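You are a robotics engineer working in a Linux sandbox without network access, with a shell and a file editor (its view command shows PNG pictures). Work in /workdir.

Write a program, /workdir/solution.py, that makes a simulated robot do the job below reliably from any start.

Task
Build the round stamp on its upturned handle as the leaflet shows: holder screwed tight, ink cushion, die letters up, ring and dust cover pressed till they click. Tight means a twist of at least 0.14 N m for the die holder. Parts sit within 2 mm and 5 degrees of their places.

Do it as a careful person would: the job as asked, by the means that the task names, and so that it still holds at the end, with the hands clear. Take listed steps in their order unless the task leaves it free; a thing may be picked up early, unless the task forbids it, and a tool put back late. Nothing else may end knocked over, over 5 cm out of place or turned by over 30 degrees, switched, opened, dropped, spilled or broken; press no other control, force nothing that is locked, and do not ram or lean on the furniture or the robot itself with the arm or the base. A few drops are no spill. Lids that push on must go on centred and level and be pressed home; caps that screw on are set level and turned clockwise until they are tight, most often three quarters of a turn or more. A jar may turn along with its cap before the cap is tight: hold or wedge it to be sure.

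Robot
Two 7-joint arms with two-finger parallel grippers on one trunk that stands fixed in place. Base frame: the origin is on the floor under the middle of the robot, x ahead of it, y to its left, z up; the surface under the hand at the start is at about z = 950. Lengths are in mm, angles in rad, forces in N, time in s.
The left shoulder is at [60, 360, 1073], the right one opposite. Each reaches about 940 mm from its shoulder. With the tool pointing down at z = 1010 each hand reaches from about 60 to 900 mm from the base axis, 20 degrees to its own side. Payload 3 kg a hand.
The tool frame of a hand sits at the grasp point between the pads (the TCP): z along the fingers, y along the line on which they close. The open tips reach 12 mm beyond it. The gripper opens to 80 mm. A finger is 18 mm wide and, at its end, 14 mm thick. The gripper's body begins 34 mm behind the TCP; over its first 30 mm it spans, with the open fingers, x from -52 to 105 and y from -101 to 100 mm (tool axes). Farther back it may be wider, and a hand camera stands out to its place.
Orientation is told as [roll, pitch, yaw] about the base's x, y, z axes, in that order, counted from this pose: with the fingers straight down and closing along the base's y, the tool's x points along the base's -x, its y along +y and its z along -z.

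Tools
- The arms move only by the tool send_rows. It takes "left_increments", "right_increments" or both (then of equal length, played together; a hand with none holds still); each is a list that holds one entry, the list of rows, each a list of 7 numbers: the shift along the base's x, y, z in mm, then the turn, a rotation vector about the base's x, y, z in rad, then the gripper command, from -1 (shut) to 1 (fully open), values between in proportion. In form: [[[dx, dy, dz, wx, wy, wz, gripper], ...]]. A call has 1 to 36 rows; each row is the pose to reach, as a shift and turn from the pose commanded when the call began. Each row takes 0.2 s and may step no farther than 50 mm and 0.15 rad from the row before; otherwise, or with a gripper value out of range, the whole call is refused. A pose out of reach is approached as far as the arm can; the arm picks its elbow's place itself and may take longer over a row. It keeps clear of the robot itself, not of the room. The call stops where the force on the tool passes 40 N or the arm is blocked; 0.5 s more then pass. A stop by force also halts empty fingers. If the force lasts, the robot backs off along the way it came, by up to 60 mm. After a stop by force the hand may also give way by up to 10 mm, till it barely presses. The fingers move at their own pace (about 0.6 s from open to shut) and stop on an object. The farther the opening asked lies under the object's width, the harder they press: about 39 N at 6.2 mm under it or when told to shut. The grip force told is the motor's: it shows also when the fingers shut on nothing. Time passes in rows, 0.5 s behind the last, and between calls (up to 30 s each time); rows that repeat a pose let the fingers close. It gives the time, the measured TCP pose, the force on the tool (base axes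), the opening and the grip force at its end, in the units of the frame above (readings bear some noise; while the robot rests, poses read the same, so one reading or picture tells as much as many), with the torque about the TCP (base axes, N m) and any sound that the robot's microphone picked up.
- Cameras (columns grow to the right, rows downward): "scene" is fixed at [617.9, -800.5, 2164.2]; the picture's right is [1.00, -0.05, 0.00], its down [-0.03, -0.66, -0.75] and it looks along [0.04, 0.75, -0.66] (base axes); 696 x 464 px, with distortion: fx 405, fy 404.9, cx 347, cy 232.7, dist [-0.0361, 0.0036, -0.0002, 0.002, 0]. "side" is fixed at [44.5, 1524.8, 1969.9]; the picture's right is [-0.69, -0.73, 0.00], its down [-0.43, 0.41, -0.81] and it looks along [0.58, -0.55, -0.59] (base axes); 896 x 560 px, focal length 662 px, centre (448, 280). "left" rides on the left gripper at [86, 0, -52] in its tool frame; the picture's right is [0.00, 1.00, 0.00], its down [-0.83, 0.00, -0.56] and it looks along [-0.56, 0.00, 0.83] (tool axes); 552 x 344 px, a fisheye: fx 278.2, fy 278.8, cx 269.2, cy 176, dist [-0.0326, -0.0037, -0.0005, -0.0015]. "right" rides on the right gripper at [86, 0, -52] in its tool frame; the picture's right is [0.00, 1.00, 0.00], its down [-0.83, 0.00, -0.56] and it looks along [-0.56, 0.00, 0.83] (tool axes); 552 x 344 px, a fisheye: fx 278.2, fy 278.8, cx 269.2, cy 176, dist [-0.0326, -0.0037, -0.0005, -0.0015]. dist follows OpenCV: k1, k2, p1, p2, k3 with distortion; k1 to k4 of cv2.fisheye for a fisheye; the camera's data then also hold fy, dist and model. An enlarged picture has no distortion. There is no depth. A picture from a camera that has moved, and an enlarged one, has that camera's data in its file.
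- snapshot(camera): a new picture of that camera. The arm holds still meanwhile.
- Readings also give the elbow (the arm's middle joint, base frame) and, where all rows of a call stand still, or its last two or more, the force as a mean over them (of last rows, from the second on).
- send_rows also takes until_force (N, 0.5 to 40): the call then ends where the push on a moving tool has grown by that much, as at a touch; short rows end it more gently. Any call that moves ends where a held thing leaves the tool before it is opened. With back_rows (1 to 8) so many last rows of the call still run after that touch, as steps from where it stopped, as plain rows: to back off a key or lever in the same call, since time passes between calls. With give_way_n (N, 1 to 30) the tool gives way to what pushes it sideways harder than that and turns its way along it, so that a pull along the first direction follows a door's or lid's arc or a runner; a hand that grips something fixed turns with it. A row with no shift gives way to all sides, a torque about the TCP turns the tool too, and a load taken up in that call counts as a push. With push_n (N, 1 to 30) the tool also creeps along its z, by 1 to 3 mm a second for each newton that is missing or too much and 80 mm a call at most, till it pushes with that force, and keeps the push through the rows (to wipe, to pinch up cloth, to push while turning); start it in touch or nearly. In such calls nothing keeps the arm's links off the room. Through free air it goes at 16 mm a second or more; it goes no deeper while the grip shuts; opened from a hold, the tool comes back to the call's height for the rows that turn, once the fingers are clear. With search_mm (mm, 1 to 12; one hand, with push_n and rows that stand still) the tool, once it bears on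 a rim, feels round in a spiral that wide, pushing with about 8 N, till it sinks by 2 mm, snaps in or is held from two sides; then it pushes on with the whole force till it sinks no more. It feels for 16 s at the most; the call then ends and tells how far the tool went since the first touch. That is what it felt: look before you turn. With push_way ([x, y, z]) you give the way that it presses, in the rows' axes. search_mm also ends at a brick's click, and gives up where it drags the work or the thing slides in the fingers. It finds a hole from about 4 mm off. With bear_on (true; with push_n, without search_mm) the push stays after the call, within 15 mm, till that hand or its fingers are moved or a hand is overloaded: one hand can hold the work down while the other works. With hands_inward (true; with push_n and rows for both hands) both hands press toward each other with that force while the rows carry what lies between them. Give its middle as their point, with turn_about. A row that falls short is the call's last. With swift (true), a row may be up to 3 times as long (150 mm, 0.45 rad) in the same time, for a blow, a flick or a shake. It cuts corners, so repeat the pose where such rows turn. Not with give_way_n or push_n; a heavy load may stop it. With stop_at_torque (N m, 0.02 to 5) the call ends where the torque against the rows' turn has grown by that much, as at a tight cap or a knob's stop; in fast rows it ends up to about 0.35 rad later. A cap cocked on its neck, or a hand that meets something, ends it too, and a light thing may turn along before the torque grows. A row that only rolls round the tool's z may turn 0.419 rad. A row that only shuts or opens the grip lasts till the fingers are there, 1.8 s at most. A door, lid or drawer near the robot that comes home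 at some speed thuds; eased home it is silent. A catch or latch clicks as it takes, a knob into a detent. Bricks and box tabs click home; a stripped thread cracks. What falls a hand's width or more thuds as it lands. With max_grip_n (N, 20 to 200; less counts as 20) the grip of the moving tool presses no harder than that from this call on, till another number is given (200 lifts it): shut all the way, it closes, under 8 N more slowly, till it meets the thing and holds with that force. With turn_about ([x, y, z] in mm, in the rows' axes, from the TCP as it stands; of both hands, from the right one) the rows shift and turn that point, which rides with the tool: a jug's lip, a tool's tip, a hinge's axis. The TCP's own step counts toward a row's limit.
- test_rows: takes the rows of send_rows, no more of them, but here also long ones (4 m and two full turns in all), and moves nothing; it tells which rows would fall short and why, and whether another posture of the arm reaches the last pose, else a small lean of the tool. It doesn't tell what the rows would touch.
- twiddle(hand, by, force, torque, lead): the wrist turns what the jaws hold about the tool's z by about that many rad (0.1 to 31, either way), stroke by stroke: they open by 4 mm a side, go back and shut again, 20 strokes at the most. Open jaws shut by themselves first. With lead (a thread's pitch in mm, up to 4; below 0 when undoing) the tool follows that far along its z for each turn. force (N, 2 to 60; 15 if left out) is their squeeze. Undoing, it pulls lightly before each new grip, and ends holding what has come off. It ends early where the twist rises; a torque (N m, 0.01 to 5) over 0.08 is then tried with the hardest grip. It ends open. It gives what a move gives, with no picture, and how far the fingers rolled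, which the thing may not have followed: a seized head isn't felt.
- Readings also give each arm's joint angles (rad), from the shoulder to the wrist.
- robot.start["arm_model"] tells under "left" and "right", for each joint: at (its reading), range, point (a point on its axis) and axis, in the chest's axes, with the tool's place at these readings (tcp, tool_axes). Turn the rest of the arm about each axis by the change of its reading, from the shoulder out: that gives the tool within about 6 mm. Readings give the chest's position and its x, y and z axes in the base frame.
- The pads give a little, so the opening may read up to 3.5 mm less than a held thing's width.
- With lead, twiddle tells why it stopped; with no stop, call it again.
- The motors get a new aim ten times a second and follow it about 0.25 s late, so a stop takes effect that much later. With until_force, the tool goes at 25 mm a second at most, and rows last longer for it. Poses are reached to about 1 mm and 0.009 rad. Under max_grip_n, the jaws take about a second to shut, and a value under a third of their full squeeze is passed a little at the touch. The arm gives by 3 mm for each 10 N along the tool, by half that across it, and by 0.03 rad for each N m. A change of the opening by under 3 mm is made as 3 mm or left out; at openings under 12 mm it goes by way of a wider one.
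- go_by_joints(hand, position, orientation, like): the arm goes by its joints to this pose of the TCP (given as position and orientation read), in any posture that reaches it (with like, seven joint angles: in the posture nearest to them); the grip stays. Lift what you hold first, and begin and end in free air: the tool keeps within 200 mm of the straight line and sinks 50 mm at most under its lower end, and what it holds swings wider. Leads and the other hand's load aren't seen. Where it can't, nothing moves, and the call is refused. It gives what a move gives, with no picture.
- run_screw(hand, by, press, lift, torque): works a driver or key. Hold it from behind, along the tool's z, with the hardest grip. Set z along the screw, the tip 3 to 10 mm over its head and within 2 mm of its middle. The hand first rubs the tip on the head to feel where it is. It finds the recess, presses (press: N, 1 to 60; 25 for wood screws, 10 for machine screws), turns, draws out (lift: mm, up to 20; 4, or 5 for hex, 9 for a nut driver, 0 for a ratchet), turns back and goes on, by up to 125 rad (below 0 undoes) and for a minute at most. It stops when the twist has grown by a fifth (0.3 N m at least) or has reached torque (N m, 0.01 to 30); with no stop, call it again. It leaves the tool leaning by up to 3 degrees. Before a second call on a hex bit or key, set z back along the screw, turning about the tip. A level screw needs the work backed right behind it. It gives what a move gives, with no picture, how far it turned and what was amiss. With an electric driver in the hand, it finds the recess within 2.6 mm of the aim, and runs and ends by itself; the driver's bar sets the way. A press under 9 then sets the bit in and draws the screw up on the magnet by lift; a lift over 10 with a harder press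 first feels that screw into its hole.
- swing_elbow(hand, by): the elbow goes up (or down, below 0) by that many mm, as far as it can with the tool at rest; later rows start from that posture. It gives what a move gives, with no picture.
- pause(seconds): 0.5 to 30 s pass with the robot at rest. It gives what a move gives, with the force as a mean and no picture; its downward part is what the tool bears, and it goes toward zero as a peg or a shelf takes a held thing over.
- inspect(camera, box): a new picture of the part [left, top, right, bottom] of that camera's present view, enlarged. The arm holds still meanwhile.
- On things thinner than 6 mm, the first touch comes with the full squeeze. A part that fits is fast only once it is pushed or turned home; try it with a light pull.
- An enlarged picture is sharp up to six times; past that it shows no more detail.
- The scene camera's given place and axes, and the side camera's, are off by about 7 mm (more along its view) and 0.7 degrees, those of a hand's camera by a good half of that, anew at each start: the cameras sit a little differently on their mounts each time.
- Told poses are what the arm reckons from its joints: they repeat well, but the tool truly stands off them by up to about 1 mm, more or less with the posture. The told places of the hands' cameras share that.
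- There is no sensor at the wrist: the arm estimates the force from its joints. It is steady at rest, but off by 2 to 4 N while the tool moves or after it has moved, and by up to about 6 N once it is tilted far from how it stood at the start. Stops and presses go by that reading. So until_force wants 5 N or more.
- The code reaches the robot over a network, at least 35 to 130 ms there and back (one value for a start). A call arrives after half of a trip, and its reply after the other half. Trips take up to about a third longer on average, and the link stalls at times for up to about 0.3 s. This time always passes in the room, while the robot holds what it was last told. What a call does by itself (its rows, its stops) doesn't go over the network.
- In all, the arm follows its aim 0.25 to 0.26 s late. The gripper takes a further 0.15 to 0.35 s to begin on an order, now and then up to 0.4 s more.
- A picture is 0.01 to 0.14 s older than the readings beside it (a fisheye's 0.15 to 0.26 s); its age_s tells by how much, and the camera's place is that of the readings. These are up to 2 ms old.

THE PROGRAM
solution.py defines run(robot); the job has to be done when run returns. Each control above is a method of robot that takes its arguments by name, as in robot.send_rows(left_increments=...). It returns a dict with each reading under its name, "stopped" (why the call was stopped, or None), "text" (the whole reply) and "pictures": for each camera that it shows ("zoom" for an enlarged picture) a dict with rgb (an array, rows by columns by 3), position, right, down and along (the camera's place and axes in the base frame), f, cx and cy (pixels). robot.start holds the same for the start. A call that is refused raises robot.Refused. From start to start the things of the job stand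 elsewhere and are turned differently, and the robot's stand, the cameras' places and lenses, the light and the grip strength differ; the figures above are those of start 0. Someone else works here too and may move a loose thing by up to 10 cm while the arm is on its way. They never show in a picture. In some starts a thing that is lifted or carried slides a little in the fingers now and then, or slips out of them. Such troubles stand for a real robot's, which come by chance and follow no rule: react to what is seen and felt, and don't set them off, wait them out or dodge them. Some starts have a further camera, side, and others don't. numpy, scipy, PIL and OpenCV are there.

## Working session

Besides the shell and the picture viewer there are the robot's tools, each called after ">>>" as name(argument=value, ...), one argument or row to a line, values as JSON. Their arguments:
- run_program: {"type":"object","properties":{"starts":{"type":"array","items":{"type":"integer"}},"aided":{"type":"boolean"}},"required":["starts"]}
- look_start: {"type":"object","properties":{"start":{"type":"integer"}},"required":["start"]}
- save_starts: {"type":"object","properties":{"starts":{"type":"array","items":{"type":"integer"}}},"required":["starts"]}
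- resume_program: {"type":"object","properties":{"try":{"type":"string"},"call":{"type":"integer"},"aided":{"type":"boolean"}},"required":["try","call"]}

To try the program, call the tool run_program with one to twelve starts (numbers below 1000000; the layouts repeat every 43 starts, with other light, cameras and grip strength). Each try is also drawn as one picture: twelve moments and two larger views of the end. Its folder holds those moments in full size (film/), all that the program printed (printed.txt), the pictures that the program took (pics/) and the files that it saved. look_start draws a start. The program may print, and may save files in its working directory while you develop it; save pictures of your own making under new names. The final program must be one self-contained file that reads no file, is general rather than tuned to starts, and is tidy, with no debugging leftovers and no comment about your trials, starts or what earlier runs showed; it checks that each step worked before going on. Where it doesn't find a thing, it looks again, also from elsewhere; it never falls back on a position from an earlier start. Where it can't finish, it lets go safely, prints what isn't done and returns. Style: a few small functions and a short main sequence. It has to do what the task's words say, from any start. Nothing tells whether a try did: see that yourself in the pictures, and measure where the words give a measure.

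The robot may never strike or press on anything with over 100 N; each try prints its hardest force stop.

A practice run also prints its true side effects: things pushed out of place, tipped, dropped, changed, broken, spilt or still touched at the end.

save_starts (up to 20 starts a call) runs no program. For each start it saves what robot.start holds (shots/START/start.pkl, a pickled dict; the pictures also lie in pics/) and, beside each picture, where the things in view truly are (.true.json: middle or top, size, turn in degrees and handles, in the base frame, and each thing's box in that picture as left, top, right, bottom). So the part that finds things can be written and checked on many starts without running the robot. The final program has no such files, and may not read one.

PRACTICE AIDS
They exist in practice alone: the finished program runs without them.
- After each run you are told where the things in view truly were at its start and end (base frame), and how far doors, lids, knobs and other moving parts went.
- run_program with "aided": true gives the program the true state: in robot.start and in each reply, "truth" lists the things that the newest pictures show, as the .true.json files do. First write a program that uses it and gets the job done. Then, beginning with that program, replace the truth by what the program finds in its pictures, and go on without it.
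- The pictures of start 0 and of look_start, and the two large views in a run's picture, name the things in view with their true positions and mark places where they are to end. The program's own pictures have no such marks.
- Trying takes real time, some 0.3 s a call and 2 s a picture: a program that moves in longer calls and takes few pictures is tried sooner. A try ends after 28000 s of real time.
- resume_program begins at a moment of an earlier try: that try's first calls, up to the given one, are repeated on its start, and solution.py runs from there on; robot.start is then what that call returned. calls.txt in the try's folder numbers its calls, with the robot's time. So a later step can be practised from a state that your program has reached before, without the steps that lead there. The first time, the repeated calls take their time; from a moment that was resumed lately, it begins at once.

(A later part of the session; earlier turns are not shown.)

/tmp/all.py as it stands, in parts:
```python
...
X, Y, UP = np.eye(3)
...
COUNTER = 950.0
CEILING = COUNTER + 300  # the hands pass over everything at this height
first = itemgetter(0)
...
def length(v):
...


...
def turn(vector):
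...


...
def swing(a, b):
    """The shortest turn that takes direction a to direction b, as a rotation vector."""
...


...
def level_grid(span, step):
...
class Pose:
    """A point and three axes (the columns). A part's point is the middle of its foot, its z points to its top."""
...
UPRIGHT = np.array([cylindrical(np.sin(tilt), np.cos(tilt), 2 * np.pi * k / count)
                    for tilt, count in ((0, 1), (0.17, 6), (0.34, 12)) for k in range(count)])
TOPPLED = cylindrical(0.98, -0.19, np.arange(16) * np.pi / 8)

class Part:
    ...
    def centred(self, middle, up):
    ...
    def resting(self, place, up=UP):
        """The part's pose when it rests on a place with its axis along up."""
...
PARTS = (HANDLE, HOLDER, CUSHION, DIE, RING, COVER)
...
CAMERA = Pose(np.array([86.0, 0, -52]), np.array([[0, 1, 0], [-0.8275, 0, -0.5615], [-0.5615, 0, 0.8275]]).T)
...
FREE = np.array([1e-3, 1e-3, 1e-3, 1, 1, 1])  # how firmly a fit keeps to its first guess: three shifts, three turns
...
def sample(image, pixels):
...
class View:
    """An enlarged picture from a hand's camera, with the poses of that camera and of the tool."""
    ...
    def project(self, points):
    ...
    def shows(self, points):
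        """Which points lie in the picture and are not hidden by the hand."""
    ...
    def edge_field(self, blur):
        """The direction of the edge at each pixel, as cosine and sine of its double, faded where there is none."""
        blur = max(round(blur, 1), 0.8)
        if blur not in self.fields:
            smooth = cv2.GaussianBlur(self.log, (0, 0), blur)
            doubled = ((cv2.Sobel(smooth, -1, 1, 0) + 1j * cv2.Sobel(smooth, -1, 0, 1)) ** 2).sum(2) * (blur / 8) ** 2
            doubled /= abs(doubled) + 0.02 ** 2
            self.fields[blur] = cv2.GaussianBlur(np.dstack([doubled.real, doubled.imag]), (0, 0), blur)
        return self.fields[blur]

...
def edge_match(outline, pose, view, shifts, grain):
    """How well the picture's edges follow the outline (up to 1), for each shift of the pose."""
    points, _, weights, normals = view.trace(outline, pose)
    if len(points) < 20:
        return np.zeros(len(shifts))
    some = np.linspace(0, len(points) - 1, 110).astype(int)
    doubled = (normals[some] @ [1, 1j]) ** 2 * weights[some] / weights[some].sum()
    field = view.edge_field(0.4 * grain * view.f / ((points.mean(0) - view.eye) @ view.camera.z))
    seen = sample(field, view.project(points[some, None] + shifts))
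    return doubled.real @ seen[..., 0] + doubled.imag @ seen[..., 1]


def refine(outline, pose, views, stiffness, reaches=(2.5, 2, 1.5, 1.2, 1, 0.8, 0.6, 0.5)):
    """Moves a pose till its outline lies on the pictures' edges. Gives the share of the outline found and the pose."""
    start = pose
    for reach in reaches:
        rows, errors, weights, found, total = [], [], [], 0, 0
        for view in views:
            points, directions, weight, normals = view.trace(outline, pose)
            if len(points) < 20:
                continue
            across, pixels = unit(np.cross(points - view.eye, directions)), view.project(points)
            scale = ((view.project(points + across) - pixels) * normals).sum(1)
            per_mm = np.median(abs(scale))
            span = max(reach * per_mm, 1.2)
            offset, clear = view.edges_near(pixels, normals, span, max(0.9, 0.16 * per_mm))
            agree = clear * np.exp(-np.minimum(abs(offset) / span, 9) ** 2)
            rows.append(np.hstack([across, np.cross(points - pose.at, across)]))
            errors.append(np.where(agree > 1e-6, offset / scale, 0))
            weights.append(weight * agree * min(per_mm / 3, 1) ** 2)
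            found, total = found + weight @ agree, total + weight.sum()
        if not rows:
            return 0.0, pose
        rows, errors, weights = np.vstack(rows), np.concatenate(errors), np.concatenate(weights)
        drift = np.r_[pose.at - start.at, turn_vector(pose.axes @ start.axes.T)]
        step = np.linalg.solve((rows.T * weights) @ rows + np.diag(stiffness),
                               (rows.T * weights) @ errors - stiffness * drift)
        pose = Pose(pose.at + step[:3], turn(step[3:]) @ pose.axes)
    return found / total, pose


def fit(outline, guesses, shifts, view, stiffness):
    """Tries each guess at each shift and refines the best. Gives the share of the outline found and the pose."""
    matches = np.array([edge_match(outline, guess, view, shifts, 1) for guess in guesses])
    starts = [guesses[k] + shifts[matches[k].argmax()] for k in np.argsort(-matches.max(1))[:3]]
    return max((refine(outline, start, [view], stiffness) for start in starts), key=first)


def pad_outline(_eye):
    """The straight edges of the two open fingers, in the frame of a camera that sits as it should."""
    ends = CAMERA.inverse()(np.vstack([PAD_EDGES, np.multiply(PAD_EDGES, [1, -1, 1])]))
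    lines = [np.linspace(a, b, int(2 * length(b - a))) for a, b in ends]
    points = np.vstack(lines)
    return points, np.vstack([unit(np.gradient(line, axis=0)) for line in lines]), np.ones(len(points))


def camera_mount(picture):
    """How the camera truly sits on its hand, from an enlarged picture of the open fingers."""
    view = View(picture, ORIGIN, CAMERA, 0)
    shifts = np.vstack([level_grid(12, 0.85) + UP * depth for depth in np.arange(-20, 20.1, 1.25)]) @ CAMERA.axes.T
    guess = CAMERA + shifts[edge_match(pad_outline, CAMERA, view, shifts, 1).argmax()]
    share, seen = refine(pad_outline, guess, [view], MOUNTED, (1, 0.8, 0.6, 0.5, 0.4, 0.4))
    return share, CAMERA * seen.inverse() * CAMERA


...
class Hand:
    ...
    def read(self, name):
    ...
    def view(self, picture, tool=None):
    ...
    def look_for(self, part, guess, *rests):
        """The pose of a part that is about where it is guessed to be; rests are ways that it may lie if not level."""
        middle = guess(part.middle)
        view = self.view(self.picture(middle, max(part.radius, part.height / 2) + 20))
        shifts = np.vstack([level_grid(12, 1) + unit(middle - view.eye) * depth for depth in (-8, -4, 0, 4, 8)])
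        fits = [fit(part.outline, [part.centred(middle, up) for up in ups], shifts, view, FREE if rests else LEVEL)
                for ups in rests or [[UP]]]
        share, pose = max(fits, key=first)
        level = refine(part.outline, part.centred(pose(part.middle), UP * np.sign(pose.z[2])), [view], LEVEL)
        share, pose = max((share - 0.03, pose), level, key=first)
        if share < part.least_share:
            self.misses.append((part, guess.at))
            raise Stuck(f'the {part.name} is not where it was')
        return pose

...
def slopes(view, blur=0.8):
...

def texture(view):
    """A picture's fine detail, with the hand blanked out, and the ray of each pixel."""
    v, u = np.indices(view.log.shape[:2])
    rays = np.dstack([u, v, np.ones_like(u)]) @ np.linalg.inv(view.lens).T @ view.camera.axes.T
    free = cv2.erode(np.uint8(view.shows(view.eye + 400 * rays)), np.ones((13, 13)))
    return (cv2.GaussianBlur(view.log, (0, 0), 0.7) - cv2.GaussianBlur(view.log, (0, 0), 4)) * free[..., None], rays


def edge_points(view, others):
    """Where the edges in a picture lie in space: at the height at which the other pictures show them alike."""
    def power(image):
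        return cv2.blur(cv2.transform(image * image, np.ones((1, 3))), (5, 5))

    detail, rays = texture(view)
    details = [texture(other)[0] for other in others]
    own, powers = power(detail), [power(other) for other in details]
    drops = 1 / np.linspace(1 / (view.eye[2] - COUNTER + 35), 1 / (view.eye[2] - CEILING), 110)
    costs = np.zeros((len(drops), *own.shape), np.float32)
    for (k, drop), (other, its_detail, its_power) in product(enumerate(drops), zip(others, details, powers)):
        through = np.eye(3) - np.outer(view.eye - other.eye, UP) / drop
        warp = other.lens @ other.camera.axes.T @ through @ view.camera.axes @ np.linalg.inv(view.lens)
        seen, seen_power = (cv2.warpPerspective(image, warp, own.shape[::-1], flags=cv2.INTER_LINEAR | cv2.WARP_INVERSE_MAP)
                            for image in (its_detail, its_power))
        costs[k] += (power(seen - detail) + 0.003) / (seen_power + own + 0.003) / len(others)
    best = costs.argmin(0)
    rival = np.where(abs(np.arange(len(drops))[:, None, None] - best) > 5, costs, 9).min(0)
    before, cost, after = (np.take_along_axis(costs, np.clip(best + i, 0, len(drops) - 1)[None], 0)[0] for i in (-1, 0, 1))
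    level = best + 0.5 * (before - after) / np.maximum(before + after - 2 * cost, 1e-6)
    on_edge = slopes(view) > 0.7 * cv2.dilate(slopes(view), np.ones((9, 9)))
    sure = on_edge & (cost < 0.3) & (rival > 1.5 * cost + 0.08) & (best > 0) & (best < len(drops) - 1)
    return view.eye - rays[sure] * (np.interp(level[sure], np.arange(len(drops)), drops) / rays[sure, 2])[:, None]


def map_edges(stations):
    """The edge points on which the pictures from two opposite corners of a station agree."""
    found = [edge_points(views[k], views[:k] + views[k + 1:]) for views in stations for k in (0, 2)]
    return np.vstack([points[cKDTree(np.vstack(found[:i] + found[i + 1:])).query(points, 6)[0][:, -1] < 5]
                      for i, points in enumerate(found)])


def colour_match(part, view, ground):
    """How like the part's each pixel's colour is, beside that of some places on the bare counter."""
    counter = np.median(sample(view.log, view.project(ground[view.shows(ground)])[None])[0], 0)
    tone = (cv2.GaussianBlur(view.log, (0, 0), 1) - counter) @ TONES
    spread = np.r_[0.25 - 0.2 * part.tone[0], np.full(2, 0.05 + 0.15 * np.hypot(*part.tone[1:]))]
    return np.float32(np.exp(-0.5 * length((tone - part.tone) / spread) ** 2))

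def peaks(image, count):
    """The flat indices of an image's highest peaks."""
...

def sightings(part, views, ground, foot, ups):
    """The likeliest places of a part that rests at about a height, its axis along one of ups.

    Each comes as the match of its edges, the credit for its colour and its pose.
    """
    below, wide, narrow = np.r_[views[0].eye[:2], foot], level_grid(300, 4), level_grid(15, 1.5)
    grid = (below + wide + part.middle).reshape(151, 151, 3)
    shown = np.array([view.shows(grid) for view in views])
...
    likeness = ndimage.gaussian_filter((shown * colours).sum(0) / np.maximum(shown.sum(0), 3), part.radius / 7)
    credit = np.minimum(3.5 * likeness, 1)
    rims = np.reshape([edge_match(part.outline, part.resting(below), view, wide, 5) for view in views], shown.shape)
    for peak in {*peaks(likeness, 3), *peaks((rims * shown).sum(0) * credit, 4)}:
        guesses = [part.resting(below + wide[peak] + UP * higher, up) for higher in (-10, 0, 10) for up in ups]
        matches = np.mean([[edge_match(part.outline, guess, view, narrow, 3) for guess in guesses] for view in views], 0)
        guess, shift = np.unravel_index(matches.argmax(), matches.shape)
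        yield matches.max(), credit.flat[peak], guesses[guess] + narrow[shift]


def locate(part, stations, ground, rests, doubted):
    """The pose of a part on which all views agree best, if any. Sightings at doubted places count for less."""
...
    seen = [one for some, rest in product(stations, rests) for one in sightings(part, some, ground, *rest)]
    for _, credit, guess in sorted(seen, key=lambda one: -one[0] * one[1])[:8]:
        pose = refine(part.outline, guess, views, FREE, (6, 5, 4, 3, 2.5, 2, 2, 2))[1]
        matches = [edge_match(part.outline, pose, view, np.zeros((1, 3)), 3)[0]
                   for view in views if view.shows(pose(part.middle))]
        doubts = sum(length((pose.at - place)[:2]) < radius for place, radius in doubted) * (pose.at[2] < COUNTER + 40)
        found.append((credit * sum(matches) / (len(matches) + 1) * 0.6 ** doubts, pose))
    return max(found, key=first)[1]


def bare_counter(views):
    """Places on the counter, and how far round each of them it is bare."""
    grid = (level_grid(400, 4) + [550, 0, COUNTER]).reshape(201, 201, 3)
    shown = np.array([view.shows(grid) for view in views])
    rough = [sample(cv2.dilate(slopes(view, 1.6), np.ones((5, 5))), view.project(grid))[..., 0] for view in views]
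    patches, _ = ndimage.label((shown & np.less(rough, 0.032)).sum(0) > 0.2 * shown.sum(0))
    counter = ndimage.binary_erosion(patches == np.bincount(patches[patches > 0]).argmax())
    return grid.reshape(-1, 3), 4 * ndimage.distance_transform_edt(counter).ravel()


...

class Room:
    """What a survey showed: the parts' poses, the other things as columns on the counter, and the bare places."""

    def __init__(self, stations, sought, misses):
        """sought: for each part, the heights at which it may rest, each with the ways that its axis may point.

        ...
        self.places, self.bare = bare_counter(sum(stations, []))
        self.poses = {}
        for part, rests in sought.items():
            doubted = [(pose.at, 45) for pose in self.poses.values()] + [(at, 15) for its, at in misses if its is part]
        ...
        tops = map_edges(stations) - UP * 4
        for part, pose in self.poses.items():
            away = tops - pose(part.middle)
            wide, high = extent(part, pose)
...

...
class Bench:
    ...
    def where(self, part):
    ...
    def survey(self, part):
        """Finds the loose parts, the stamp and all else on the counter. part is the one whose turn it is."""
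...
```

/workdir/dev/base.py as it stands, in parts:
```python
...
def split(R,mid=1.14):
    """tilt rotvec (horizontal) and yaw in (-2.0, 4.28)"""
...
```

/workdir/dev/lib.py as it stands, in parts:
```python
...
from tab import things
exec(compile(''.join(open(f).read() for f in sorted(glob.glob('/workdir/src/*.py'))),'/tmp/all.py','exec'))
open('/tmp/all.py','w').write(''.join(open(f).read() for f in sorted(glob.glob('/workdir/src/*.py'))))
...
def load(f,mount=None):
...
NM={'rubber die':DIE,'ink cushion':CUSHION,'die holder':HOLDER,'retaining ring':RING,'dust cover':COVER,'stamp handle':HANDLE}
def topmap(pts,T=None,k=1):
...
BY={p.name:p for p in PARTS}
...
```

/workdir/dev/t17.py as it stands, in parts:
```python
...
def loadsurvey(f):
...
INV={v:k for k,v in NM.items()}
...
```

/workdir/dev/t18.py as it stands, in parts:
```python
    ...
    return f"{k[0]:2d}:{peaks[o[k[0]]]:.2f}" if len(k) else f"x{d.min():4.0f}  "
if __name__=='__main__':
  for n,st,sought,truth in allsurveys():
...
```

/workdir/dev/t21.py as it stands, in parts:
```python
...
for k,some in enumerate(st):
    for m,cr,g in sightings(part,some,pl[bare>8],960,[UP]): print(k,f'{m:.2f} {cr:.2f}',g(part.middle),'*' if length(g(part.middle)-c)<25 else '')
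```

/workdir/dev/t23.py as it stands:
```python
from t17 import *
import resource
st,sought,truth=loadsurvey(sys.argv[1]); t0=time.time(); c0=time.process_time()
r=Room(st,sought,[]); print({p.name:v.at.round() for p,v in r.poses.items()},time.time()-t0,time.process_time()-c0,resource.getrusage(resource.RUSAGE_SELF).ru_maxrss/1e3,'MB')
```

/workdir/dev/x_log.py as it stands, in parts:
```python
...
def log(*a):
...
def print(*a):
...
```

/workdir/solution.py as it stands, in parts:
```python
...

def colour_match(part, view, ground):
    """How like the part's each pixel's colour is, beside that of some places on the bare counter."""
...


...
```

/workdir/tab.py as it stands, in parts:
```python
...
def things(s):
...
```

View /workdir/pics/a.png

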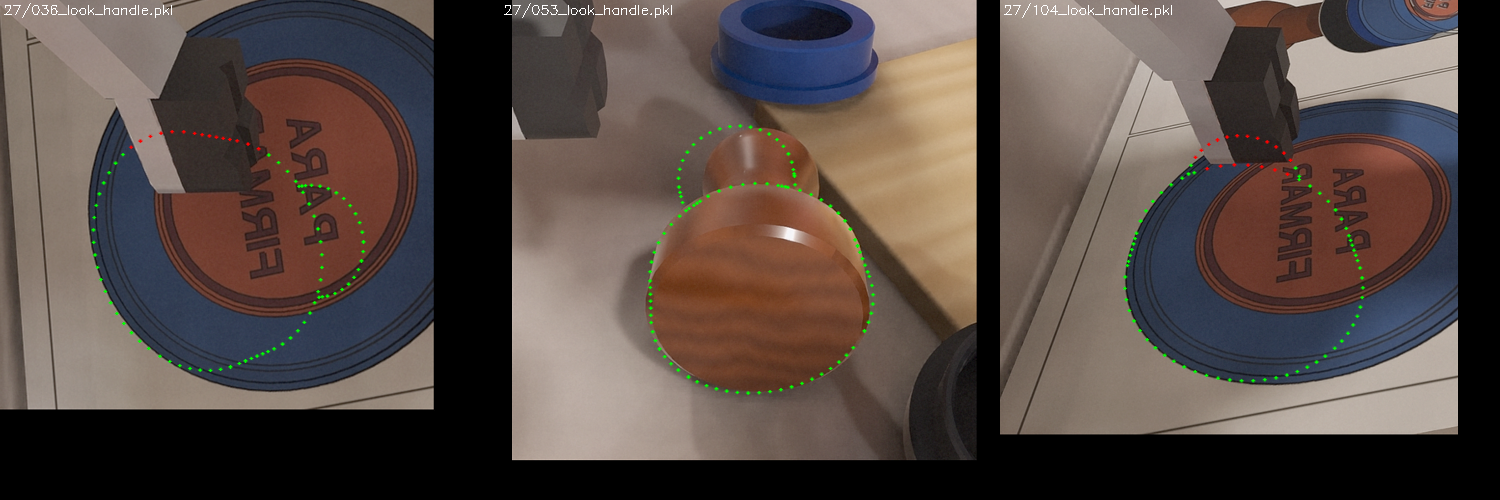

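```bash
cd /workdir; cat > dev/t24.py <<'E'
from t17 import *
for f in sys.argv[2:]:
    st,sought,truth=loadsurvey(f); pl,bare=bare_counter(sum(st,[])); views=sum(st,[]); part=[p for p in PARTS if p.name.endswith(sys.argv[1])][0]; c=np.array(truth[INV[part]]['centre']); print(f,c)
    S=[(k,*one) for k,some in enumerate(st) for rest in sought[part] for one in sightings(part,some,pl[bare>8],*rest)]
    for k,m,cr,g in sorted(S,key=lambda s:-s[1]*s[2])[:10]:
        sh,p=refine(part.outline,g,views,FREE,(6,5,4,3,2.5,2,2,2))
        M=[edge_match(part.outline,p,v,np.zeros((1,3)),3)[0] for v in views if v.shows(p(part.middle))]
        print(k,f'{m:.2f} {cr:.2f}',g(part.middle).round(),g.z,'->',p(part.middle).round(),p.z,f'share {sh:.2f} all {sum(M)/(len(M)+1):.2f} n={len(M)}','*' if length(g(part.middle)-c)<25 else '')
E
python3 dev/t24.py handle runs/032_start27/{035,086}_survey.pkl; python3 -m cProfile -s cumtime dev/t23.py runs/032_start12/018_survey.pkl | head -32 | cut -c1-150
```

```text
runs/032_start27/035_survey.pkl [795. 155. 969.]
3 0.47 1.00 [790. 161. 979.] [ 0.69 -0.69 -0.19] -> [790. 156. 977.] [ 0.71 -0.7  -0.02] share 0.41 all 0.32 n=16 *
1 0.44 1.00 [791. 140. 979.] [ 0.91 -0.38 -0.19] -> [793. 143. 975.] [ 0.91 -0.34 -0.25] share 0.45 all 0.21 n=16 *
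1 0.44 1.00 [791. 141. 969.] [ 0.98  0.   -0.19] -> [791. 140. 968.] [ 0.99 -0.04 -0.15] share 0.39 all 0.18 n=16 *
1 0.41 1.00 [787. 133. 979.] [ 0.98  0.   -0.19] -> [787. 134. 975.] [ 0.93  0.19 -0.3 ] share 0.43 all 0.19 n=16 
3 0.43 0.96 [811. 332. 989.] [ 0.38  0.91 -0.19] -> [808. 330. 991.] [ 0.41  0.9  -0.14] share 0.41 all 0.41 n=16 
3 0.43 0.96 [811. 333. 989.] [ 0.38  0.91 -0.19] -> [809. 332. 990.] [ 0.4   0.91 -0.13] share 0.40 all 0.42 n=16 
1 0.53 0.76 [610.  87. 989.] [-0.38  0.91 -0.19] -> [612.  86. 990.] [-0.4   0.86 -0.32] share 0.38 all 0.13 n=16 
1 0.55 0.72 [609.  91. 979.] [-0.38  0.91 -0.19] -> [610.  89. 983.] [-0.42  0.88 -0.23] share 0.36 all 0.13 n=16 
3 0.40 0.96 [ 814.  326. 1002.] [0. 0. 1.] -> [ 814.  325. 1002.] [-0.04 -0.07  1.  ] share 0.39 all 0.38 n=16 
0 0.54 0.70 [600.  87. 989.] [ 0.38  0.91 -0.19] -> [600.  87. 988.] [ 0.43  0.84 -0.32] share 0.38 all 0.15 n=16 
runs/032_start27/086_survey.pkl [795. 155. 969.]
3 0.49 1.00 [790. 157. 969.] [ 0.69 -0.69 -0.19] -> [796. 157. 963.] [ 0.8  -0.58 -0.18] share 0.73 all 0.57 n=16 *
3 0.48 1.00 [786. 157. 979.] [ 0.69 -0.69 -0.19] -> [792. 155. 969.] [ 0.71 -0.7  -0.09] share 0.56 all 0.45 n=16 *
1 0.41 1.00 [787. 132. 989.] [ 0.91 -0.38 -0.19] -> [788. 133. 986.] [ 0.88 -0.44 -0.16] share 0.37 all 0.09 n=16 
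3 0.44 0.92 [817. 337. 979.] [ 0.38  0.91 -0.19] -> [814. 337. 980.] [ 0.46  0.86 -0.21] share 0.42 all 0.42 n=16 
1 0.54 0.73 [608.  85. 989.] [ 0.    0.98 -0.19] -> [608.  85. 989.] [ 0.03  0.94 -0.34] share 0.38 all 0.22 n=16 
3 0.43 0.91 [812. 335. 989.] [ 0.38  0.91 -0.19] -> [810. 335. 989.] [ 0.43  0.89 -0.14] share 0.43 all 0.47 n=16 
3 0.43 0.91 [ 815.  328. 1002.] [0. 0. 1.] -> [ 815.  327. 1001.] [-0.04 -0.05  1.  ] share 0.41 all 0.39 n=16 
3 0.41 0.92 [ 815.  327. 1002.] [0. 0. 1.] -> [ 815.  326. 1002.] [-0.05 -0.07  1.  ] share 0.40 all 0.39 n=16 
3 0.36 1.00 [776. 169. 982.] [0. 0. 1.] -> [780. 169. 979.] [-0.11  0.05  0.99] share 0.37 all 0.22 n=16 
3 0.36 1.00 [775. 169. 982.] [0. 0. 1.] -> [780. 169. 979.] [-0.1   0.05  0.99] share 0.36 all 0.21 n=16 
{'handle': array([733., 126., 947.]), 'die holder': array([774.,  31., 957.]), 'ink cushion': array([ 698., -108.,  966.]), 'rubber die': array([ 705.
         6063309 function calls (6047168 primitive calls) in 45.824 seconds

   Ordered by: cumulative time

   ncalls  tottime  percall  cumtime  percall filename:lineno(function)
    400/1    0.003    0.000   45.829   45.829 {built-in method builtins.exec}
        1    0.001    0.001   45.829   45.829 t23.py:1(<module>)
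        1    0.023    0.023   45.439   45.439 all.py:632(__init__)
        6    0.004    0.001   29.005    4.834 all.py:600(locate)
      180    0.051    0.000   17.561    0.098 all.py:581(sightings)
     2703    3.244    0.001   16.241    0.006 all.py:268(edge_match)
        1    0.196    0.196   16.083   16.083 all.py:561(map_edges)
        8    2.981    0.373   15.855    1.982 all.py:536(edge_points)
       48    0.245    0.005   10.661    0.222 all.py:280(refine)
    42302    9.136    0.000    9.136    0.000 all.py:219(project)
     8847    0.211    0.000    8.201    0.001 all.py:236(trace)
     7920    0.015    0.000    7.965    0.001 all.py:549(<genexpr>)
     5280    7.951    0.002    7.951    0.002 {warpPerspective}
     8847    0.591    0.000    6.300    0.001 all.py:141(outline)
     8847    3.229    0.000    3.627    0.000 all.py:136(in_sight)
     5934    1.183    0.000    3.586    0.001 all.py:254(edges_near)
   129477    2.947    0.000    2.947    0.000 {method 'reduce' of 'numpy.ufunc' objects}
     9855    1.569    0.000    2.766    0.000 all.py:223(shows)
     8819    0.030    0.000    1.853    0.000 all.py:202(sample)
     2672    0.353    0.000    1.722    0.001 all.py:538(power)
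     8819    1.590    0.000    1.590    0.000 {remap}
       32    0.198    0.006    1.495    0.047 all.py:528(texture)
       96    0.574    0.006    1.354    0.014 all.py:568(colour_match)
    49275    0.045    0.000    1.289    0.000 all.py:28(length)
    49275    0.265    0.000    1.238    0.000 _linalg.py:2623(norm)
    14797    0.087    0.000    1.198    0.000 _methods.py:117(_mean)
```

```bash
cd /workdir; python3 - <<'E'
s=open('src/c_vision.py').read()
s=s.replace("blur = max(round(blur, 1), 0.8)","blur = 0.8 * 1.35 ** max(round(np.log(max(blur, 0.8) / 0.8) / 0.3), 0)".replace("max(round(np.log(max(blur, 0.8) / 0.8) / 0.3), 0)","round(np.log(max(blur / 0.8, 1)) / 0.3)"))
a=s.index("    some = np.linspace(0, len(points) - 1, 110)"); b=s.index("def refine")
s=s[:a]+'''    some = np.linspace(0, len(points) - 1, 110 if len(shifts) < 5000 else 50).astype(int)
    doubled = (normals[some] @ [1, 1j]) ** 2 * weights[some] / weights[some].sum()
    field = view.edge_field(0.4 * grain * view.f / ((points.mean(0) - view.eye) @ view.camera.z))
    rays, steps = (np.float32(view.lens @ view.camera.axes.T @ v.T) for v in (points[some] - view.eye, shifts))
    u, v, depth = rays[:, :, None] + steps[:, None]
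    seen = cv2.remap(field, u / depth, v / depth, cv2.INTER_LINEAR)
    return np.float32(doubled.real) @ seen[..., 0] + np.float32(doubled.imag) @ seen[..., 1]


'''+s[b:]
a=s.index("def fit("); b=s.index("def pad_outline")
s=s[:a]+'''def best_matches(outline, guesses, shifts, views, grain):
    """Each guess at the shift where the pictures' edges follow it best, with that match; the best come first."""
    matches = [np.mean([edge_match(outline, guess, view, shifts, grain) for view in views], 0) for guess in guesses]
    return sorted(((match.max(), guess + shifts[match.argmax()]) for match, guess in zip(matches, guesses)),
                  key=first, reverse=True)


def fit(outline, guesses, shifts, view, stiffness):
    """Tries each guess at each shift and refines the best. Gives the share of the outline found and the pose."""
    starts = best_matches(outline, guesses, shifts, [view], 1)[:3]
    return max((refine(outline, start, [view], stiffness) for _, start in starts), key=first)


'''+s[b:]
s=s.replace("guess = CAMERA + shifts[edge_match(pad_outline, CAMERA, view, shifts, 1).argmax()]","_, guess = best_matches(pad_outline, [CAMERA], shifts, [view], 1)[0]")
open('src/c_vision.py','w').write(s)

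s=open('src/e_room.py').read()
a=s.index("def texture("); b=s.index("def map_edges")
s=s[:a]+'''def power(image):
    return cv2.blur(cv2.transform(image * image, np.eye(1, 4) @ np.tri(4).T * [1, 1, 1, 0]), (5, 5))


def texture(view):
    """A picture's fine detail and its power (four layers), with the hand blanked out, and the ray of each pixel."""
    v, u = np.indices(view.log.shape[:2])
    rays = np.dstack([u, v, np.ones_like(u)]) @ np.linalg.inv(view.lens).T @ view.camera.axes.T
    free = cv2.erode(np.uint8(view.shows(view.eye + 400 * rays)), np.ones((13, 13)))
    detail = (cv2.GaussianBlur(view.log, (0, 0), 0.7) - cv2.GaussianBlur(view.log, (0, 0), 4)) * free[..., None]
    return np.dstack([detail, cv2.blur((detail ** 2).sum(2), (5, 5))]), rays


def edge_points(view, others):
    """Where the edges in a picture lie in space: at the height at which the other pictures show them alike."""
    own, rays = texture(view)
    edge = np.nonzero((slopes(view) > 0.7 * cv2.dilate(slopes(view), np.ones((9, 9)))) & (own[..., 3] > 0.001))
    drops = 1 / np.linspace(1 / (view.eye[2] - COUNTER + 35), 1 / (view.eye[2] - CEILING), 110)
    costs = np.zeros((len(drops), len(edge[0])), np.float32)
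    for other in others:
        detail, _ = texture(other)
        for k, drop in enumerate(drops):
            through = np.eye(3) - np.outer(view.eye - other.eye, UP) / drop
            warp = other.lens @ other.camera.axes.T @ through @ view.camera.axes @ np.linalg.inv(view.lens)
            seen = cv2.warpPerspective(detail, warp, own.shape[1::-1], flags=cv2.INTER_LINEAR | cv2.WARP_INVERSE_MAP)
            unlike = cv2.blur(cv2.transform((seen - own) ** 2, np.array([[1.0, 1, 1, 0]])), (5, 5))
            costs[k] += (unlike[edge] + 0.003) / (seen[..., 3][edge] + own[..., 3][edge] + 0.003) / len(others)
    best, levels = costs.argmin(0).clip(1, len(drops) - 2), np.arange(len(drops))
    before, cost, after = np.take_along_axis(costs, best + np.c_[[-1, 0, 1]], 0)
    rival = np.where(abs(np.int8(levels)[:, None] - np.int8(best)) > 5, costs, 9).min(0)
    sure = (cost < 0.3) & (rival > 1.5 * cost + 0.08) & (cost <= np.minimum(before, after))
    level = best + 0.5 * (before - after) / np.maximum(before + after - 2 * cost, 1e-6)
    return (view.eye - rays[edge] * (np.interp(level, levels, drops) / rays[edge][:, 2])[:, None])[sure]


'''.split('\n\n\n',1)[1]+s[b:]
a=s.index("def sightings("); b=s.index("def bare_counter")
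s=s[:a]+'''def sightings(part, views, ground, doubted, foot, ups):
    """The likeliest places of a part that rests at about a height, its axis along one of ups.

    Each comes as its score, the credit for its colour and for lying clear of doubted places, and its pose.
    """
    below, wide = np.r_[views[0].eye[:2], foot], level_grid(300, 4)
    grid = (below + wide + part.middle).reshape(151, 151, 3)
    shown = np.array([view.shows(grid) for view in views])
    colours = [sample(colour_match(part, view, ground), view.project(grid))[..., 0] for view in views]
    trust = 0.6 ** (doubted.query(grid, 3, distance_upper_bound=50)[0] < 50).sum(2)
    likeness = ndimage.gaussian_filter((shown * colours).sum(0) / np.maximum(shown.sum(0), 3), part.radius / 7)
    credit = np.minimum(3.5 * likeness, 1) * trust
    rims = np.reshape([edge_match(part.outline, part.resting(below), view, wide, 5) for view in views], shown.shape)
    for peak in {*peaks(likeness * trust, 3), *peaks((rims * shown).sum(0) * credit, 4)}:
        if credit.flat[peak] > 0.3:
            guesses = [part.resting(below + wide[peak] + UP * higher, up) for higher in (-10, 0, 10) for up in ups]
            match, pose = best_matches(part.outline, guesses, level_grid(20, 2), views, 4)[0]
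            yield match * credit.flat[peak], credit.flat[peak], pose


def locate(part, stations, ground, doubted, rests):
    """The pose of a part on which all views agree best, if any."""
    views, found = sum(stations, []), [(0.36, None)]
    shifts = np.vstack([level_grid(10, 2) + UP * z for z in range(-9, 10, 3)])
    seen = [one for some, rest in product(stations, rests) for one in sightings(part, some, ground, doubted, *rest)]
    for score, credit, guess in sorted(seen, key=first, reverse=True)[:6]:
        if score > 0.75 * max(found, key=first)[0]:
            showing = [view for view in views if view.shows(guess(part.middle))] or views
            guesses = [part.centred(guess(part.middle), turn(swing(UP, guess.z)) @ up) for up in UPRIGHT[:7]]
            _, pose = best_matches(part.outline, guesses, shifts, showing, 4)[0]
            _, pose = refine(part.outline, pose, showing, FREE, (4, 3, 2.5, 2, 2))
            match, _ = best_matches(part.outline, [pose], np.zeros((1, 3)), showing, 3)[0]
            found.append((credit * match * len(showing) / (len(showing) + 1), pose))
    return max(found, key=first)[1]


'''+s[b:]
a=s.index("        self.poses = {}\n"); b=s.index("        for part, pose in self.poses.items():\n            away = tops")
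s=s[:a]+'''        self.poses, tops = {}, map_edges(stations) - UP * 4
        tall = tops[tops[:, 2] > COUNTER + 105] * [1, 1, 0] + UP * (COUNTER + 35)
        for part, rests in sought.items():
            taken = [np.r_[pose.at[:2], COUNTER + 5] for pose in self.poses.values()]
            doubted = cKDTree(np.vstack([tall, *taken, *[at for its, at in misses if its is part][1:]]))
            if pose := locate(part, stations, self.places[self.bare > 8], doubted, rests):
                self.poses[part] = pose
'''+s[b:]
open('src/e_room.py','w').write(s)
s=open('src/b_parts.py').read()
s=s.replace("np.arange(16) * np.pi / 8)","np.arange(24) * np.pi / 12)")
open('src/b_parts.py','w').write(s)
s=open('src/d_hand.py').read()
s=s.replace("self.misses.append((part, guess.at))","self.misses.append((part, middle))")
open('src/d_hand.py','w').write(s)
E
sed -n 1,45p src/e_room.py
cat > dev/t17.py <<'E'
from lib import *
import glob,resource
def loadsurvey(f):
    if not f.endswith('_survey.pkl'):
        v=survey(os.path.dirname(f))['wide']; n=int(os.path.dirname(f).split('start')[1])
        return [v[i:i+4] for i in range(0,len(v),4)],{p:[(960,[UP])] for p in PARTS},things(n)
    d=pickle.load(open(f,'rb'))
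    st=[[View(v['pic'],Pose(v['at'],v['axes']),Pose(*v['mount']),v['opening']) for v in s] for s in d['stations']]
    return st,{BY[k]:[(z,TOPPLED if len(u)>10 else u) for z,u in v] for k,v in d['sought'].items()},d['truth']
INV={v:k for k,v in NM.items()}
if __name__=='__main__':
  src=open('/tmp/all.py').read(); a=src.index('def locate'); b=src.index('def bare_counter'); c=src.index('class Room'); d=src.index('# ---',c)
  F={}
  exec(src[a:b].replace('    return max(found, key=first)[1]','    F[part]=found\n    return max(found, key=first)[1]')+src[c:d])
  for f in sys.argv[1:]:
    st,sought,truth=loadsurvey(f); out=[]; t0=time.process_time()
    r=Room(st,{p:sought[p] for p in PARTS if p in sought},[])
    for part in sorted(sought,key=PARTS.index):
        best=r.poses.get(part); S=F[part][1:]; c=np.array(truth[INV[part]]['centre'])
        good=[s for s,p in S if length(p(part.middle)-c)<25]; bad=[s for s,p in S if length((p(part.middle)-c))>=25]
        out.append(f"{part.name.split()[-1]} {max(good,default=0):.2f}/{max(bad,default=0):.2f}"+('!' if max(good,default=0)<max(bad+[0.36]) else ' ')+f"e{length(best(part.middle)-c) if best else -1:<3.0f}")
    print(f[5:-11],*out,f'{time.process_time()-t0:.0f}s {resource.getrusage(resource.RUSAGE_SELF).ru_maxrss/1e3:.0f}MB',r.columns.n,flush=True); del r,st
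E
python3 dev/t17.py runs/032_start12/018_survey.pkl runs/032_start27/035_survey.pkl
```

```text
# ---------------------------------------------------------------- surveying the counter from above

TONES = np.array([[1 / 3, 1, 0], [1 / 3, -1, -1], [1 / 3, 0, 1]])


def slopes(view, blur=0.8):
    smooth = cv2.GaussianBlur(view.log, (0, 0), blur)
    return length(np.dstack([cv2.Sobel(smooth, -1, 1, 0), cv2.Sobel(smooth, -1, 0, 1)])) / 8


def texture(view):
    """A picture's fine detail and its power (four layers), with the hand blanked out, and the ray of each pixel."""
    v, u = np.indices(view.log.shape[:2])
    rays = np.dstack([u, v, np.ones_like(u)]) @ np.linalg.inv(view.lens).T @ view.camera.axes.T
    free = cv2.erode(np.uint8(view.shows(view.eye + 400 * rays)), np.ones((13, 13)))
    detail = (cv2.GaussianBlur(view.log, (0, 0), 0.7) - cv2.GaussianBlur(view.log, (0, 0), 4)) * free[..., None]
    return np.dstack([detail, cv2.blur((detail ** 2).sum(2), (5, 5))]), rays


def edge_points(view, others):
    """Where the edges in a picture lie in space: at the height at which the other pictures show them alike."""
    own, rays = texture(view)
    edge = np.nonzero((slopes(view) > 0.7 * cv2.dilate(slopes(view), np.ones((9, 9)))) & (own[..., 3] > 0.001))
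    drops = 1 / np.linspace(1 / (view.eye[2] - COUNTER + 35), 1 / (view.eye[2] - CEILING), 110)
    costs = np.zeros((len(drops), len(edge[0])), np.float32)
    for other in others:
        detail, _ = texture(other)
        for k, drop in enumerate(drops):
            through = np.eye(3) - np.outer(view.eye - other.eye, UP) / drop
            warp = other.lens @ other.camera.axes.T @ through @ view.camera.axes @ np.linalg.inv(view.lens)
            seen = cv2.warpPerspective(detail, warp, own.shape[1::-1], flags=cv2.INTER_LINEAR | cv2.WARP_INVERSE_MAP)
            unlike = cv2.blur(cv2.transform((seen - own) ** 2, np.array([[1.0, 1, 1, 0]])), (5, 5))
            costs[k] += (unlike[edge] + 0.003) / (seen[..., 3][edge] + own[..., 3][edge] + 0.003) / len(others)
    best, levels = costs.argmin(0).clip(1, len(drops) - 2), np.arange(len(drops))
    before, cost, after = np.take_along_axis(costs, best + np.c_[[-1, 0, 1]], 0)
    rival = np.where(abs(np.int8(levels)[:, None] - np.int8(best)) > 5, costs, 9).min(0)
    sure = (cost < 0.3) & (rival > 1.5 * cost + 0.08) & (cost <= np.minimum(before, after))
    level = best + 0.5 * (before - after) / np.maximum(before + after - 2 * cost, 1e-6)
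    return (view.eye - rays[edge] * (np.interp(level, levels, drops) / rays[edge][:, 2])[:, None])[sure]


def map_edges(stations):
    """The edge points on which the pictures from two opposite corners of a station agree."""
    found = [edge_points(views[k], views[:k] + views[k + 1:]) for views in stations for k in (0, 2)]
    return np.vstack([points[cKDTree(np.vstack(found[:i] + found[i + 1:])).query(points, 6)[0][:, -1] < 5]
032_start12/018 handle 0.57/0.00 e4   holder 0.65/0.00 e2   cushion 0.85/0.00 e4   die 0.73/0.00 e3   ring 0.58/0.00 e1   cover 0.52/0.00 e3   30s 267MB 60195
032_start27/035 handle 0.59/0.16 e6   holder 0.69/0.00 e6   cushion 0.88/0.00 e6   die 0.75/0.00 e5   ring 0.77/0.00 e6   cover 0.59/0.00 e5   41s 270MB 37290
```

```bash
cd /workdir; export OMP_NUM_THREADS=1 OPENBLAS_NUM_THREADS=1; (python3 dev/t17.py runs/032_start27/{052,069,086,103,120}_survey.pkl runs/032_start7/*_survey.pkl runs/030_start4/113_survey.pkl runs/032_start17/018_survey.pkl runs/024_start{16,34}/survey.pkl > /tmp/o1 &  python3 dev/t17.py runs/030_start6/{018,079,136}_survey.pkl runs/032_start1[035]/0[0-4]*_survey.pkl runs/032_start37/0[0-4]*_survey.pkl runs/024_start40/survey.pkl  > /tmp/o2; wait); cat /tmp/o1 /tmp/o2
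cat > dev/t25.py <<'E'
from t17 import *
st,sought,truth=loadsurvey('runs/032_start12/018_survey.pkl')
new=map_edges(st)
src=open('runs/032_start12/solution.py').read(); exec(src[src.index('def texture'):src.index('def colour_match')])
old=map_edges(st); print(len(new),len(old))
cv2.imwrite('pics/a.png',cv2.resize(np.hstack([topmap(new),topmap(old)]),None,fx=.6,fy=.6,interpolation=cv2.INTER_AREA))
E
python3 dev/t25.py
```

```text
032_start27/052 handle 0.57/0.00 e6   holder 0.69/0.00 e7   cushion 0.88/0.00 e5   die 0.77/0.00 e4   ring 0.76/0.00 e6   cover 0.60/0.00 e5   40s 264MB 35570
032_start27/069 handle 0.59/0.00 e5   holder 0.68/0.00 e6   cushion 0.88/0.00 e5   die 0.76/0.00 e4   ring 0.78/0.00 e5   cover 0.61/0.00 e5   42s 276MB 41746
032_start27/086 handle 0.60/0.00 e6   holder 0.69/0.00 e6   cushion 0.88/0.00 e5   die 0.76/0.00 e4   ring 0.76/0.00 e6   cover 0.59/0.00 e5   43s 276MB 34312
032_start27/103 handle 0.58/0.00 e6   holder 0.69/0.00 e6   cushion 0.88/0.00 e5   die 0.77/0.00 e4   ring 0.77/0.00 e6   cover 0.61/0.00 e5   42s 276MB 39359
032_start27/120 handle 0.58/0.00 e6   holder 0.69/0.00 e6   cushion 0.88/0.00 e6   die 0.76/0.00 e5   ring 0.77/0.00 e6   cover 0.60/0.00 e6   39s 277MB 37409
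032_start7/018 handle 0.63/0.00 e3   holder 0.74/0.00 e2   cushion 0.85/0.00 e2   die 0.75/0.00 e2   ring 0.81/0.00 e2   cover 0.66/0.00 e2   33s 277MB 37816
032_start7/038 handle 0.60/0.00 e2   holder 0.74/0.00 e2   cushion 0.85/0.00 e2   die 0.75/0.00 e1   ring 0.80/0.00 e2   cover 0.65/0.00 e2   33s 277MB 26135
032_start7/073 holder 0.68/0.00 e1   cushion 0.85/0.00 e2   die 0.76/0.00 e1   ring 0.81/0.00 e2   cover 0.65/0.00 e2   30s 277MB 33639
032_start7/094 holder 0.69/0.12 e2   die 0.72/0.00 e2   ring 0.82/0.00 e2   cover 0.66/0.00 e1   29s 277MB 42263
030_start4/113 handle 0.38/0.36 e3   holder 0.61/0.00 e3   cushion 0.87/0.00 e4   die 0.74/0.00 e2   ring 0.80/0.00 e2   cover 0.67/0.00 e2   31s 277MB 55528
032_start17/018 handle 0.61/0.00 e2   holder 0.71/0.00 e3   cushion 0.87/0.00 e3   die 0.75/0.00 e1   ring 0.84/0.00 e3   cover 0.63/0.00 e2   31s 277MB 72185
024_start16 handle 0.67/0.00 e4   holder 0.71/0.00 e5   cushion 0.86/0.00 e5   die 0.77/0.00 e6   ring 0.86/0.00 e5   cover 0.53/0.00 e5   33s 299MB 48357
024_start34 handle 0.68/0.00 e3   holder 0.75/0.00 e3   cushion 0.88/0.00 e3   die 0.79/0.00 e2   ring 0.83/0.00 e1   cover 0.53/0.35 e2   30s 299MB 35663
030_start6/018 handle 0.67/0.00 e3   holder 0.75/0.00 e3   cushion 0.88/0.00 e3   die 0.75/0.00 e3   ring 0.84/0.00 e2   cover 0.55/0.00 e2   30s 268MB 64053
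030_start6/079 handle 0.33/0.39!e166 holder 0.66/0.29 e2   cushion 0.87/0.00 e3   die 0.75/0.00 e3   ring 0.83/0.00 e2   cover 0.56/0.23 e2   32s 275MB 62759
030_start6/136 handle 0.38/0.34 e5   holder 0.68/0.27 e2   cushion 0.87/0.00 e3   die 0.74/0.00 e3   ring 0.83/0.00 e2   cover 0.56/0.00 e2   31s 275MB 67142
032_start10/018 handle 0.67/0.00 e1   holder 0.71/0.00 e2   cushion 0.86/0.00 e1   die 0.75/0.00 e2   ring 0.85/0.00 e1   cover 0.48/0.28 e2   34s 276MB 28616
032_start10/038 handle 0.62/0.00 e3   holder 0.72/0.00 e1   cushion 0.86/0.00 e2   die 0.75/0.00 e2   ring 0.79/0.00 e1   cover 0.48/0.00 e2   32s 276MB 30266
032_start13/018 handle 0.65/0.00 e2   holder 0.74/0.00 e3   cushion 0.87/0.00 e2   die 0.75/0.00 e1   ring 0.78/0.00 e3   cover 0.57/0.00 e2   34s 276MB 53915
032_start15/018 handle 0.64/0.00 e3   holder 0.74/0.00 e3   cushion 0.86/0.00 e3   die 0.74/0.00 e2   ring 0.78/0.00 e1   cover 0.56/0.00 e1   33s 276MB 50938
032_start37/018 handle 0.65/0.00 e2   holder 0.76/0.00 e2   cushion 0.88/0.00 e2   die 0.75/0.00 e2   ring 0.83/0.00 e2   cover 0.64/0.00 e3   34s 276MB 71551
032_start37/039 handle 0.63/0.00 e1   holder 0.77/0.00 e2   cushion 0.87/0.00 e3   die 0.76/0.00 e2   ring 0.86/0.00 e2   cover 0.62/0.00 e3   32s 276MB 69533
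024_start40 handle 0.70/0.00 e3   holder 0.69/0.00 e3   cushion 0.88/0.00 e3   die 0.77/0.00 e4   ring 0.88/0.00 e3   cover 0.55/0.00 e3   32s 299MB 57495
47194 47194
```

View /workdir/pics/a.png

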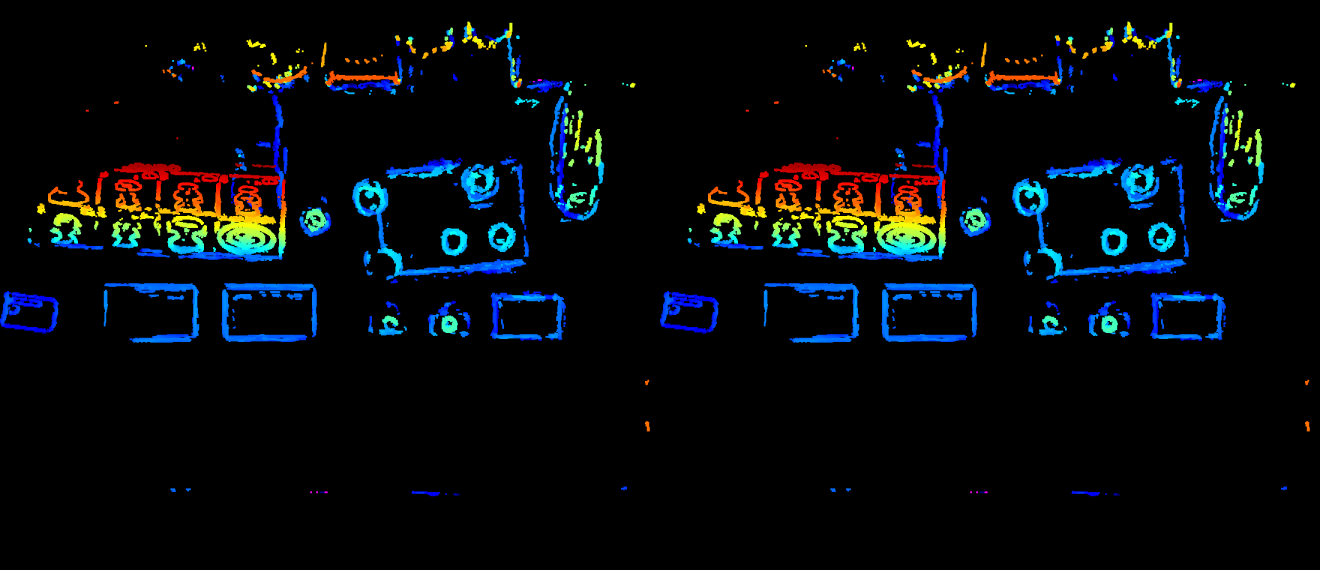

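```bash
cd /workdir; cat > dev/t26.py <<'E'
from lib import *
D=[]
for k in range(43):
    T=things(k); h=np.array(T['stamp handle']['centre']); L=T.get('round stamp leaflet')
    if not L: continue
    c=np.array(L['centre']); a=np.radians(L['yaw']); u=np.array([np.cos(a),np.sin(a),0]); v=np.array([-np.sin(a),np.cos(a),0])
    D.append((round(abs((h-c)@u)-L['size'][0]/2),round((h-c)@v),k))
print(L); print(sorted(D))
E
python3 dev/t26.py; ls dev/x_*; cat dev/build.py; ls runs/02[789]*; sed -n '/^def run/,$p' runs/029_start37/solution.py | tail -40
```

```text
{'name': 'round stamp leaflet', 'centre': [666.0, 584.0, 1083.0], 'size': [420.0, 193.0, 265.0], 'yaw': -88.0, 'tilt': 0, 'foot_top_z': [950.0, 1215.0], 'box': [461, 250, 625, 399]}
[(38, -132, 30), (46, -36, 25), (50, -134, 27), (51, -102, 26), (54, -71, 4), (54, -50, 32), (55, -67, 37), (55, -28, 12), (58, -39, 23), (60, -80, 39), (64, -89, 28), (65, -45, 16), (67, -100, 6), (67, -29, 13), (67, -11, 40), (69, -55, 0), (72, -96, 8), (79, -55, 19), (81, -63, 42), (82, -121, 38), (82, -47, 18), (82, 10, 11), (88, -111, 22), (90, -73, 41), (91, -79, 33), (96, -37, 34), (97, -107, 14), (102, -53, 20), (107, -86, 29), (126, -124, 35), (130, -75, 21), (135, -11, 15), (136, -79, 17), (147, -120, 5), (150, -99, 2), (150, -47, 9), (169, -17, 36)]
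dev/x_log.py
dev/x_survey.py
import sys,glob
s=''.join(open(f).read() for f in sorted(glob.glob('/workdir/src/*.py'))).rstrip('\n')+'\n'
for f in sys.argv[1:]: s+='\n\n'+open(f).read()
open('/workdir/solution.py','w').write(s); compile(s,'solution.py','exec'); print(len(s.split('\n')),'lines')
runs/027_start37:
calls.txt
film
film.png
printed.txt
solution.py

runs/028_start37:
calls.txt
film
film.png
pics
printed.txt
solution.py

runs/029_start37:
calls.txt
film
film.png
pics
printed.txt
solution.py
def run(robot):
    def go(rows, **o):
        return robot.send_rows(left_increments=[[[*map(float,r[:3]),0,0,float(r[3]),-1] for r in rows]], **o)
    def line(d, n, still=2):
        return [np.array(d)*(k+1)/n for k in range(n)]+[np.array(d,float)]*still
    def show(tag, r):
        T={t['name']:t for t in robot.inspect(camera='left',box=[150,60,400,300])['truth']}
        a,b=T['stamp handle'],T['die holder']
        print(tag, r['t'], np.array(r['left_position']), r['left_orientation'], np.array(r['left_ft_force']), 'rel',(b['yaw']-a['yaw'])%360, a['centre'][:2], r['stopped'] and r['stopped'][:60])
    def lift():
        go(line([0,0,24,0],4))
    def down():
        go(line([0,0,-24,0],16),until_force=6); return go([[0,0,0,0]]*10,push_n=30)
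    lift(); go(line([0,0,0,4.5],12)); show('push',down())
    for dz in (0.6,1.0,1.4,1.8):
        show(f'creep {dz}',go(line([0,0,-dz*10,-1.1],10,0),push_n=30))
    go(line([0,0,12,0],4)); lift(); go(line([0,0,0,4.4],12)); go(line([0,0,-8,0],4)); show('push',down())
    for dz in (2,2,2,2):
        show(f'deeper {dz}',go([[0,0,-dz,0]]*2+[[0,0,-dz,-0.14*k] for k in range(1,8)]))
```

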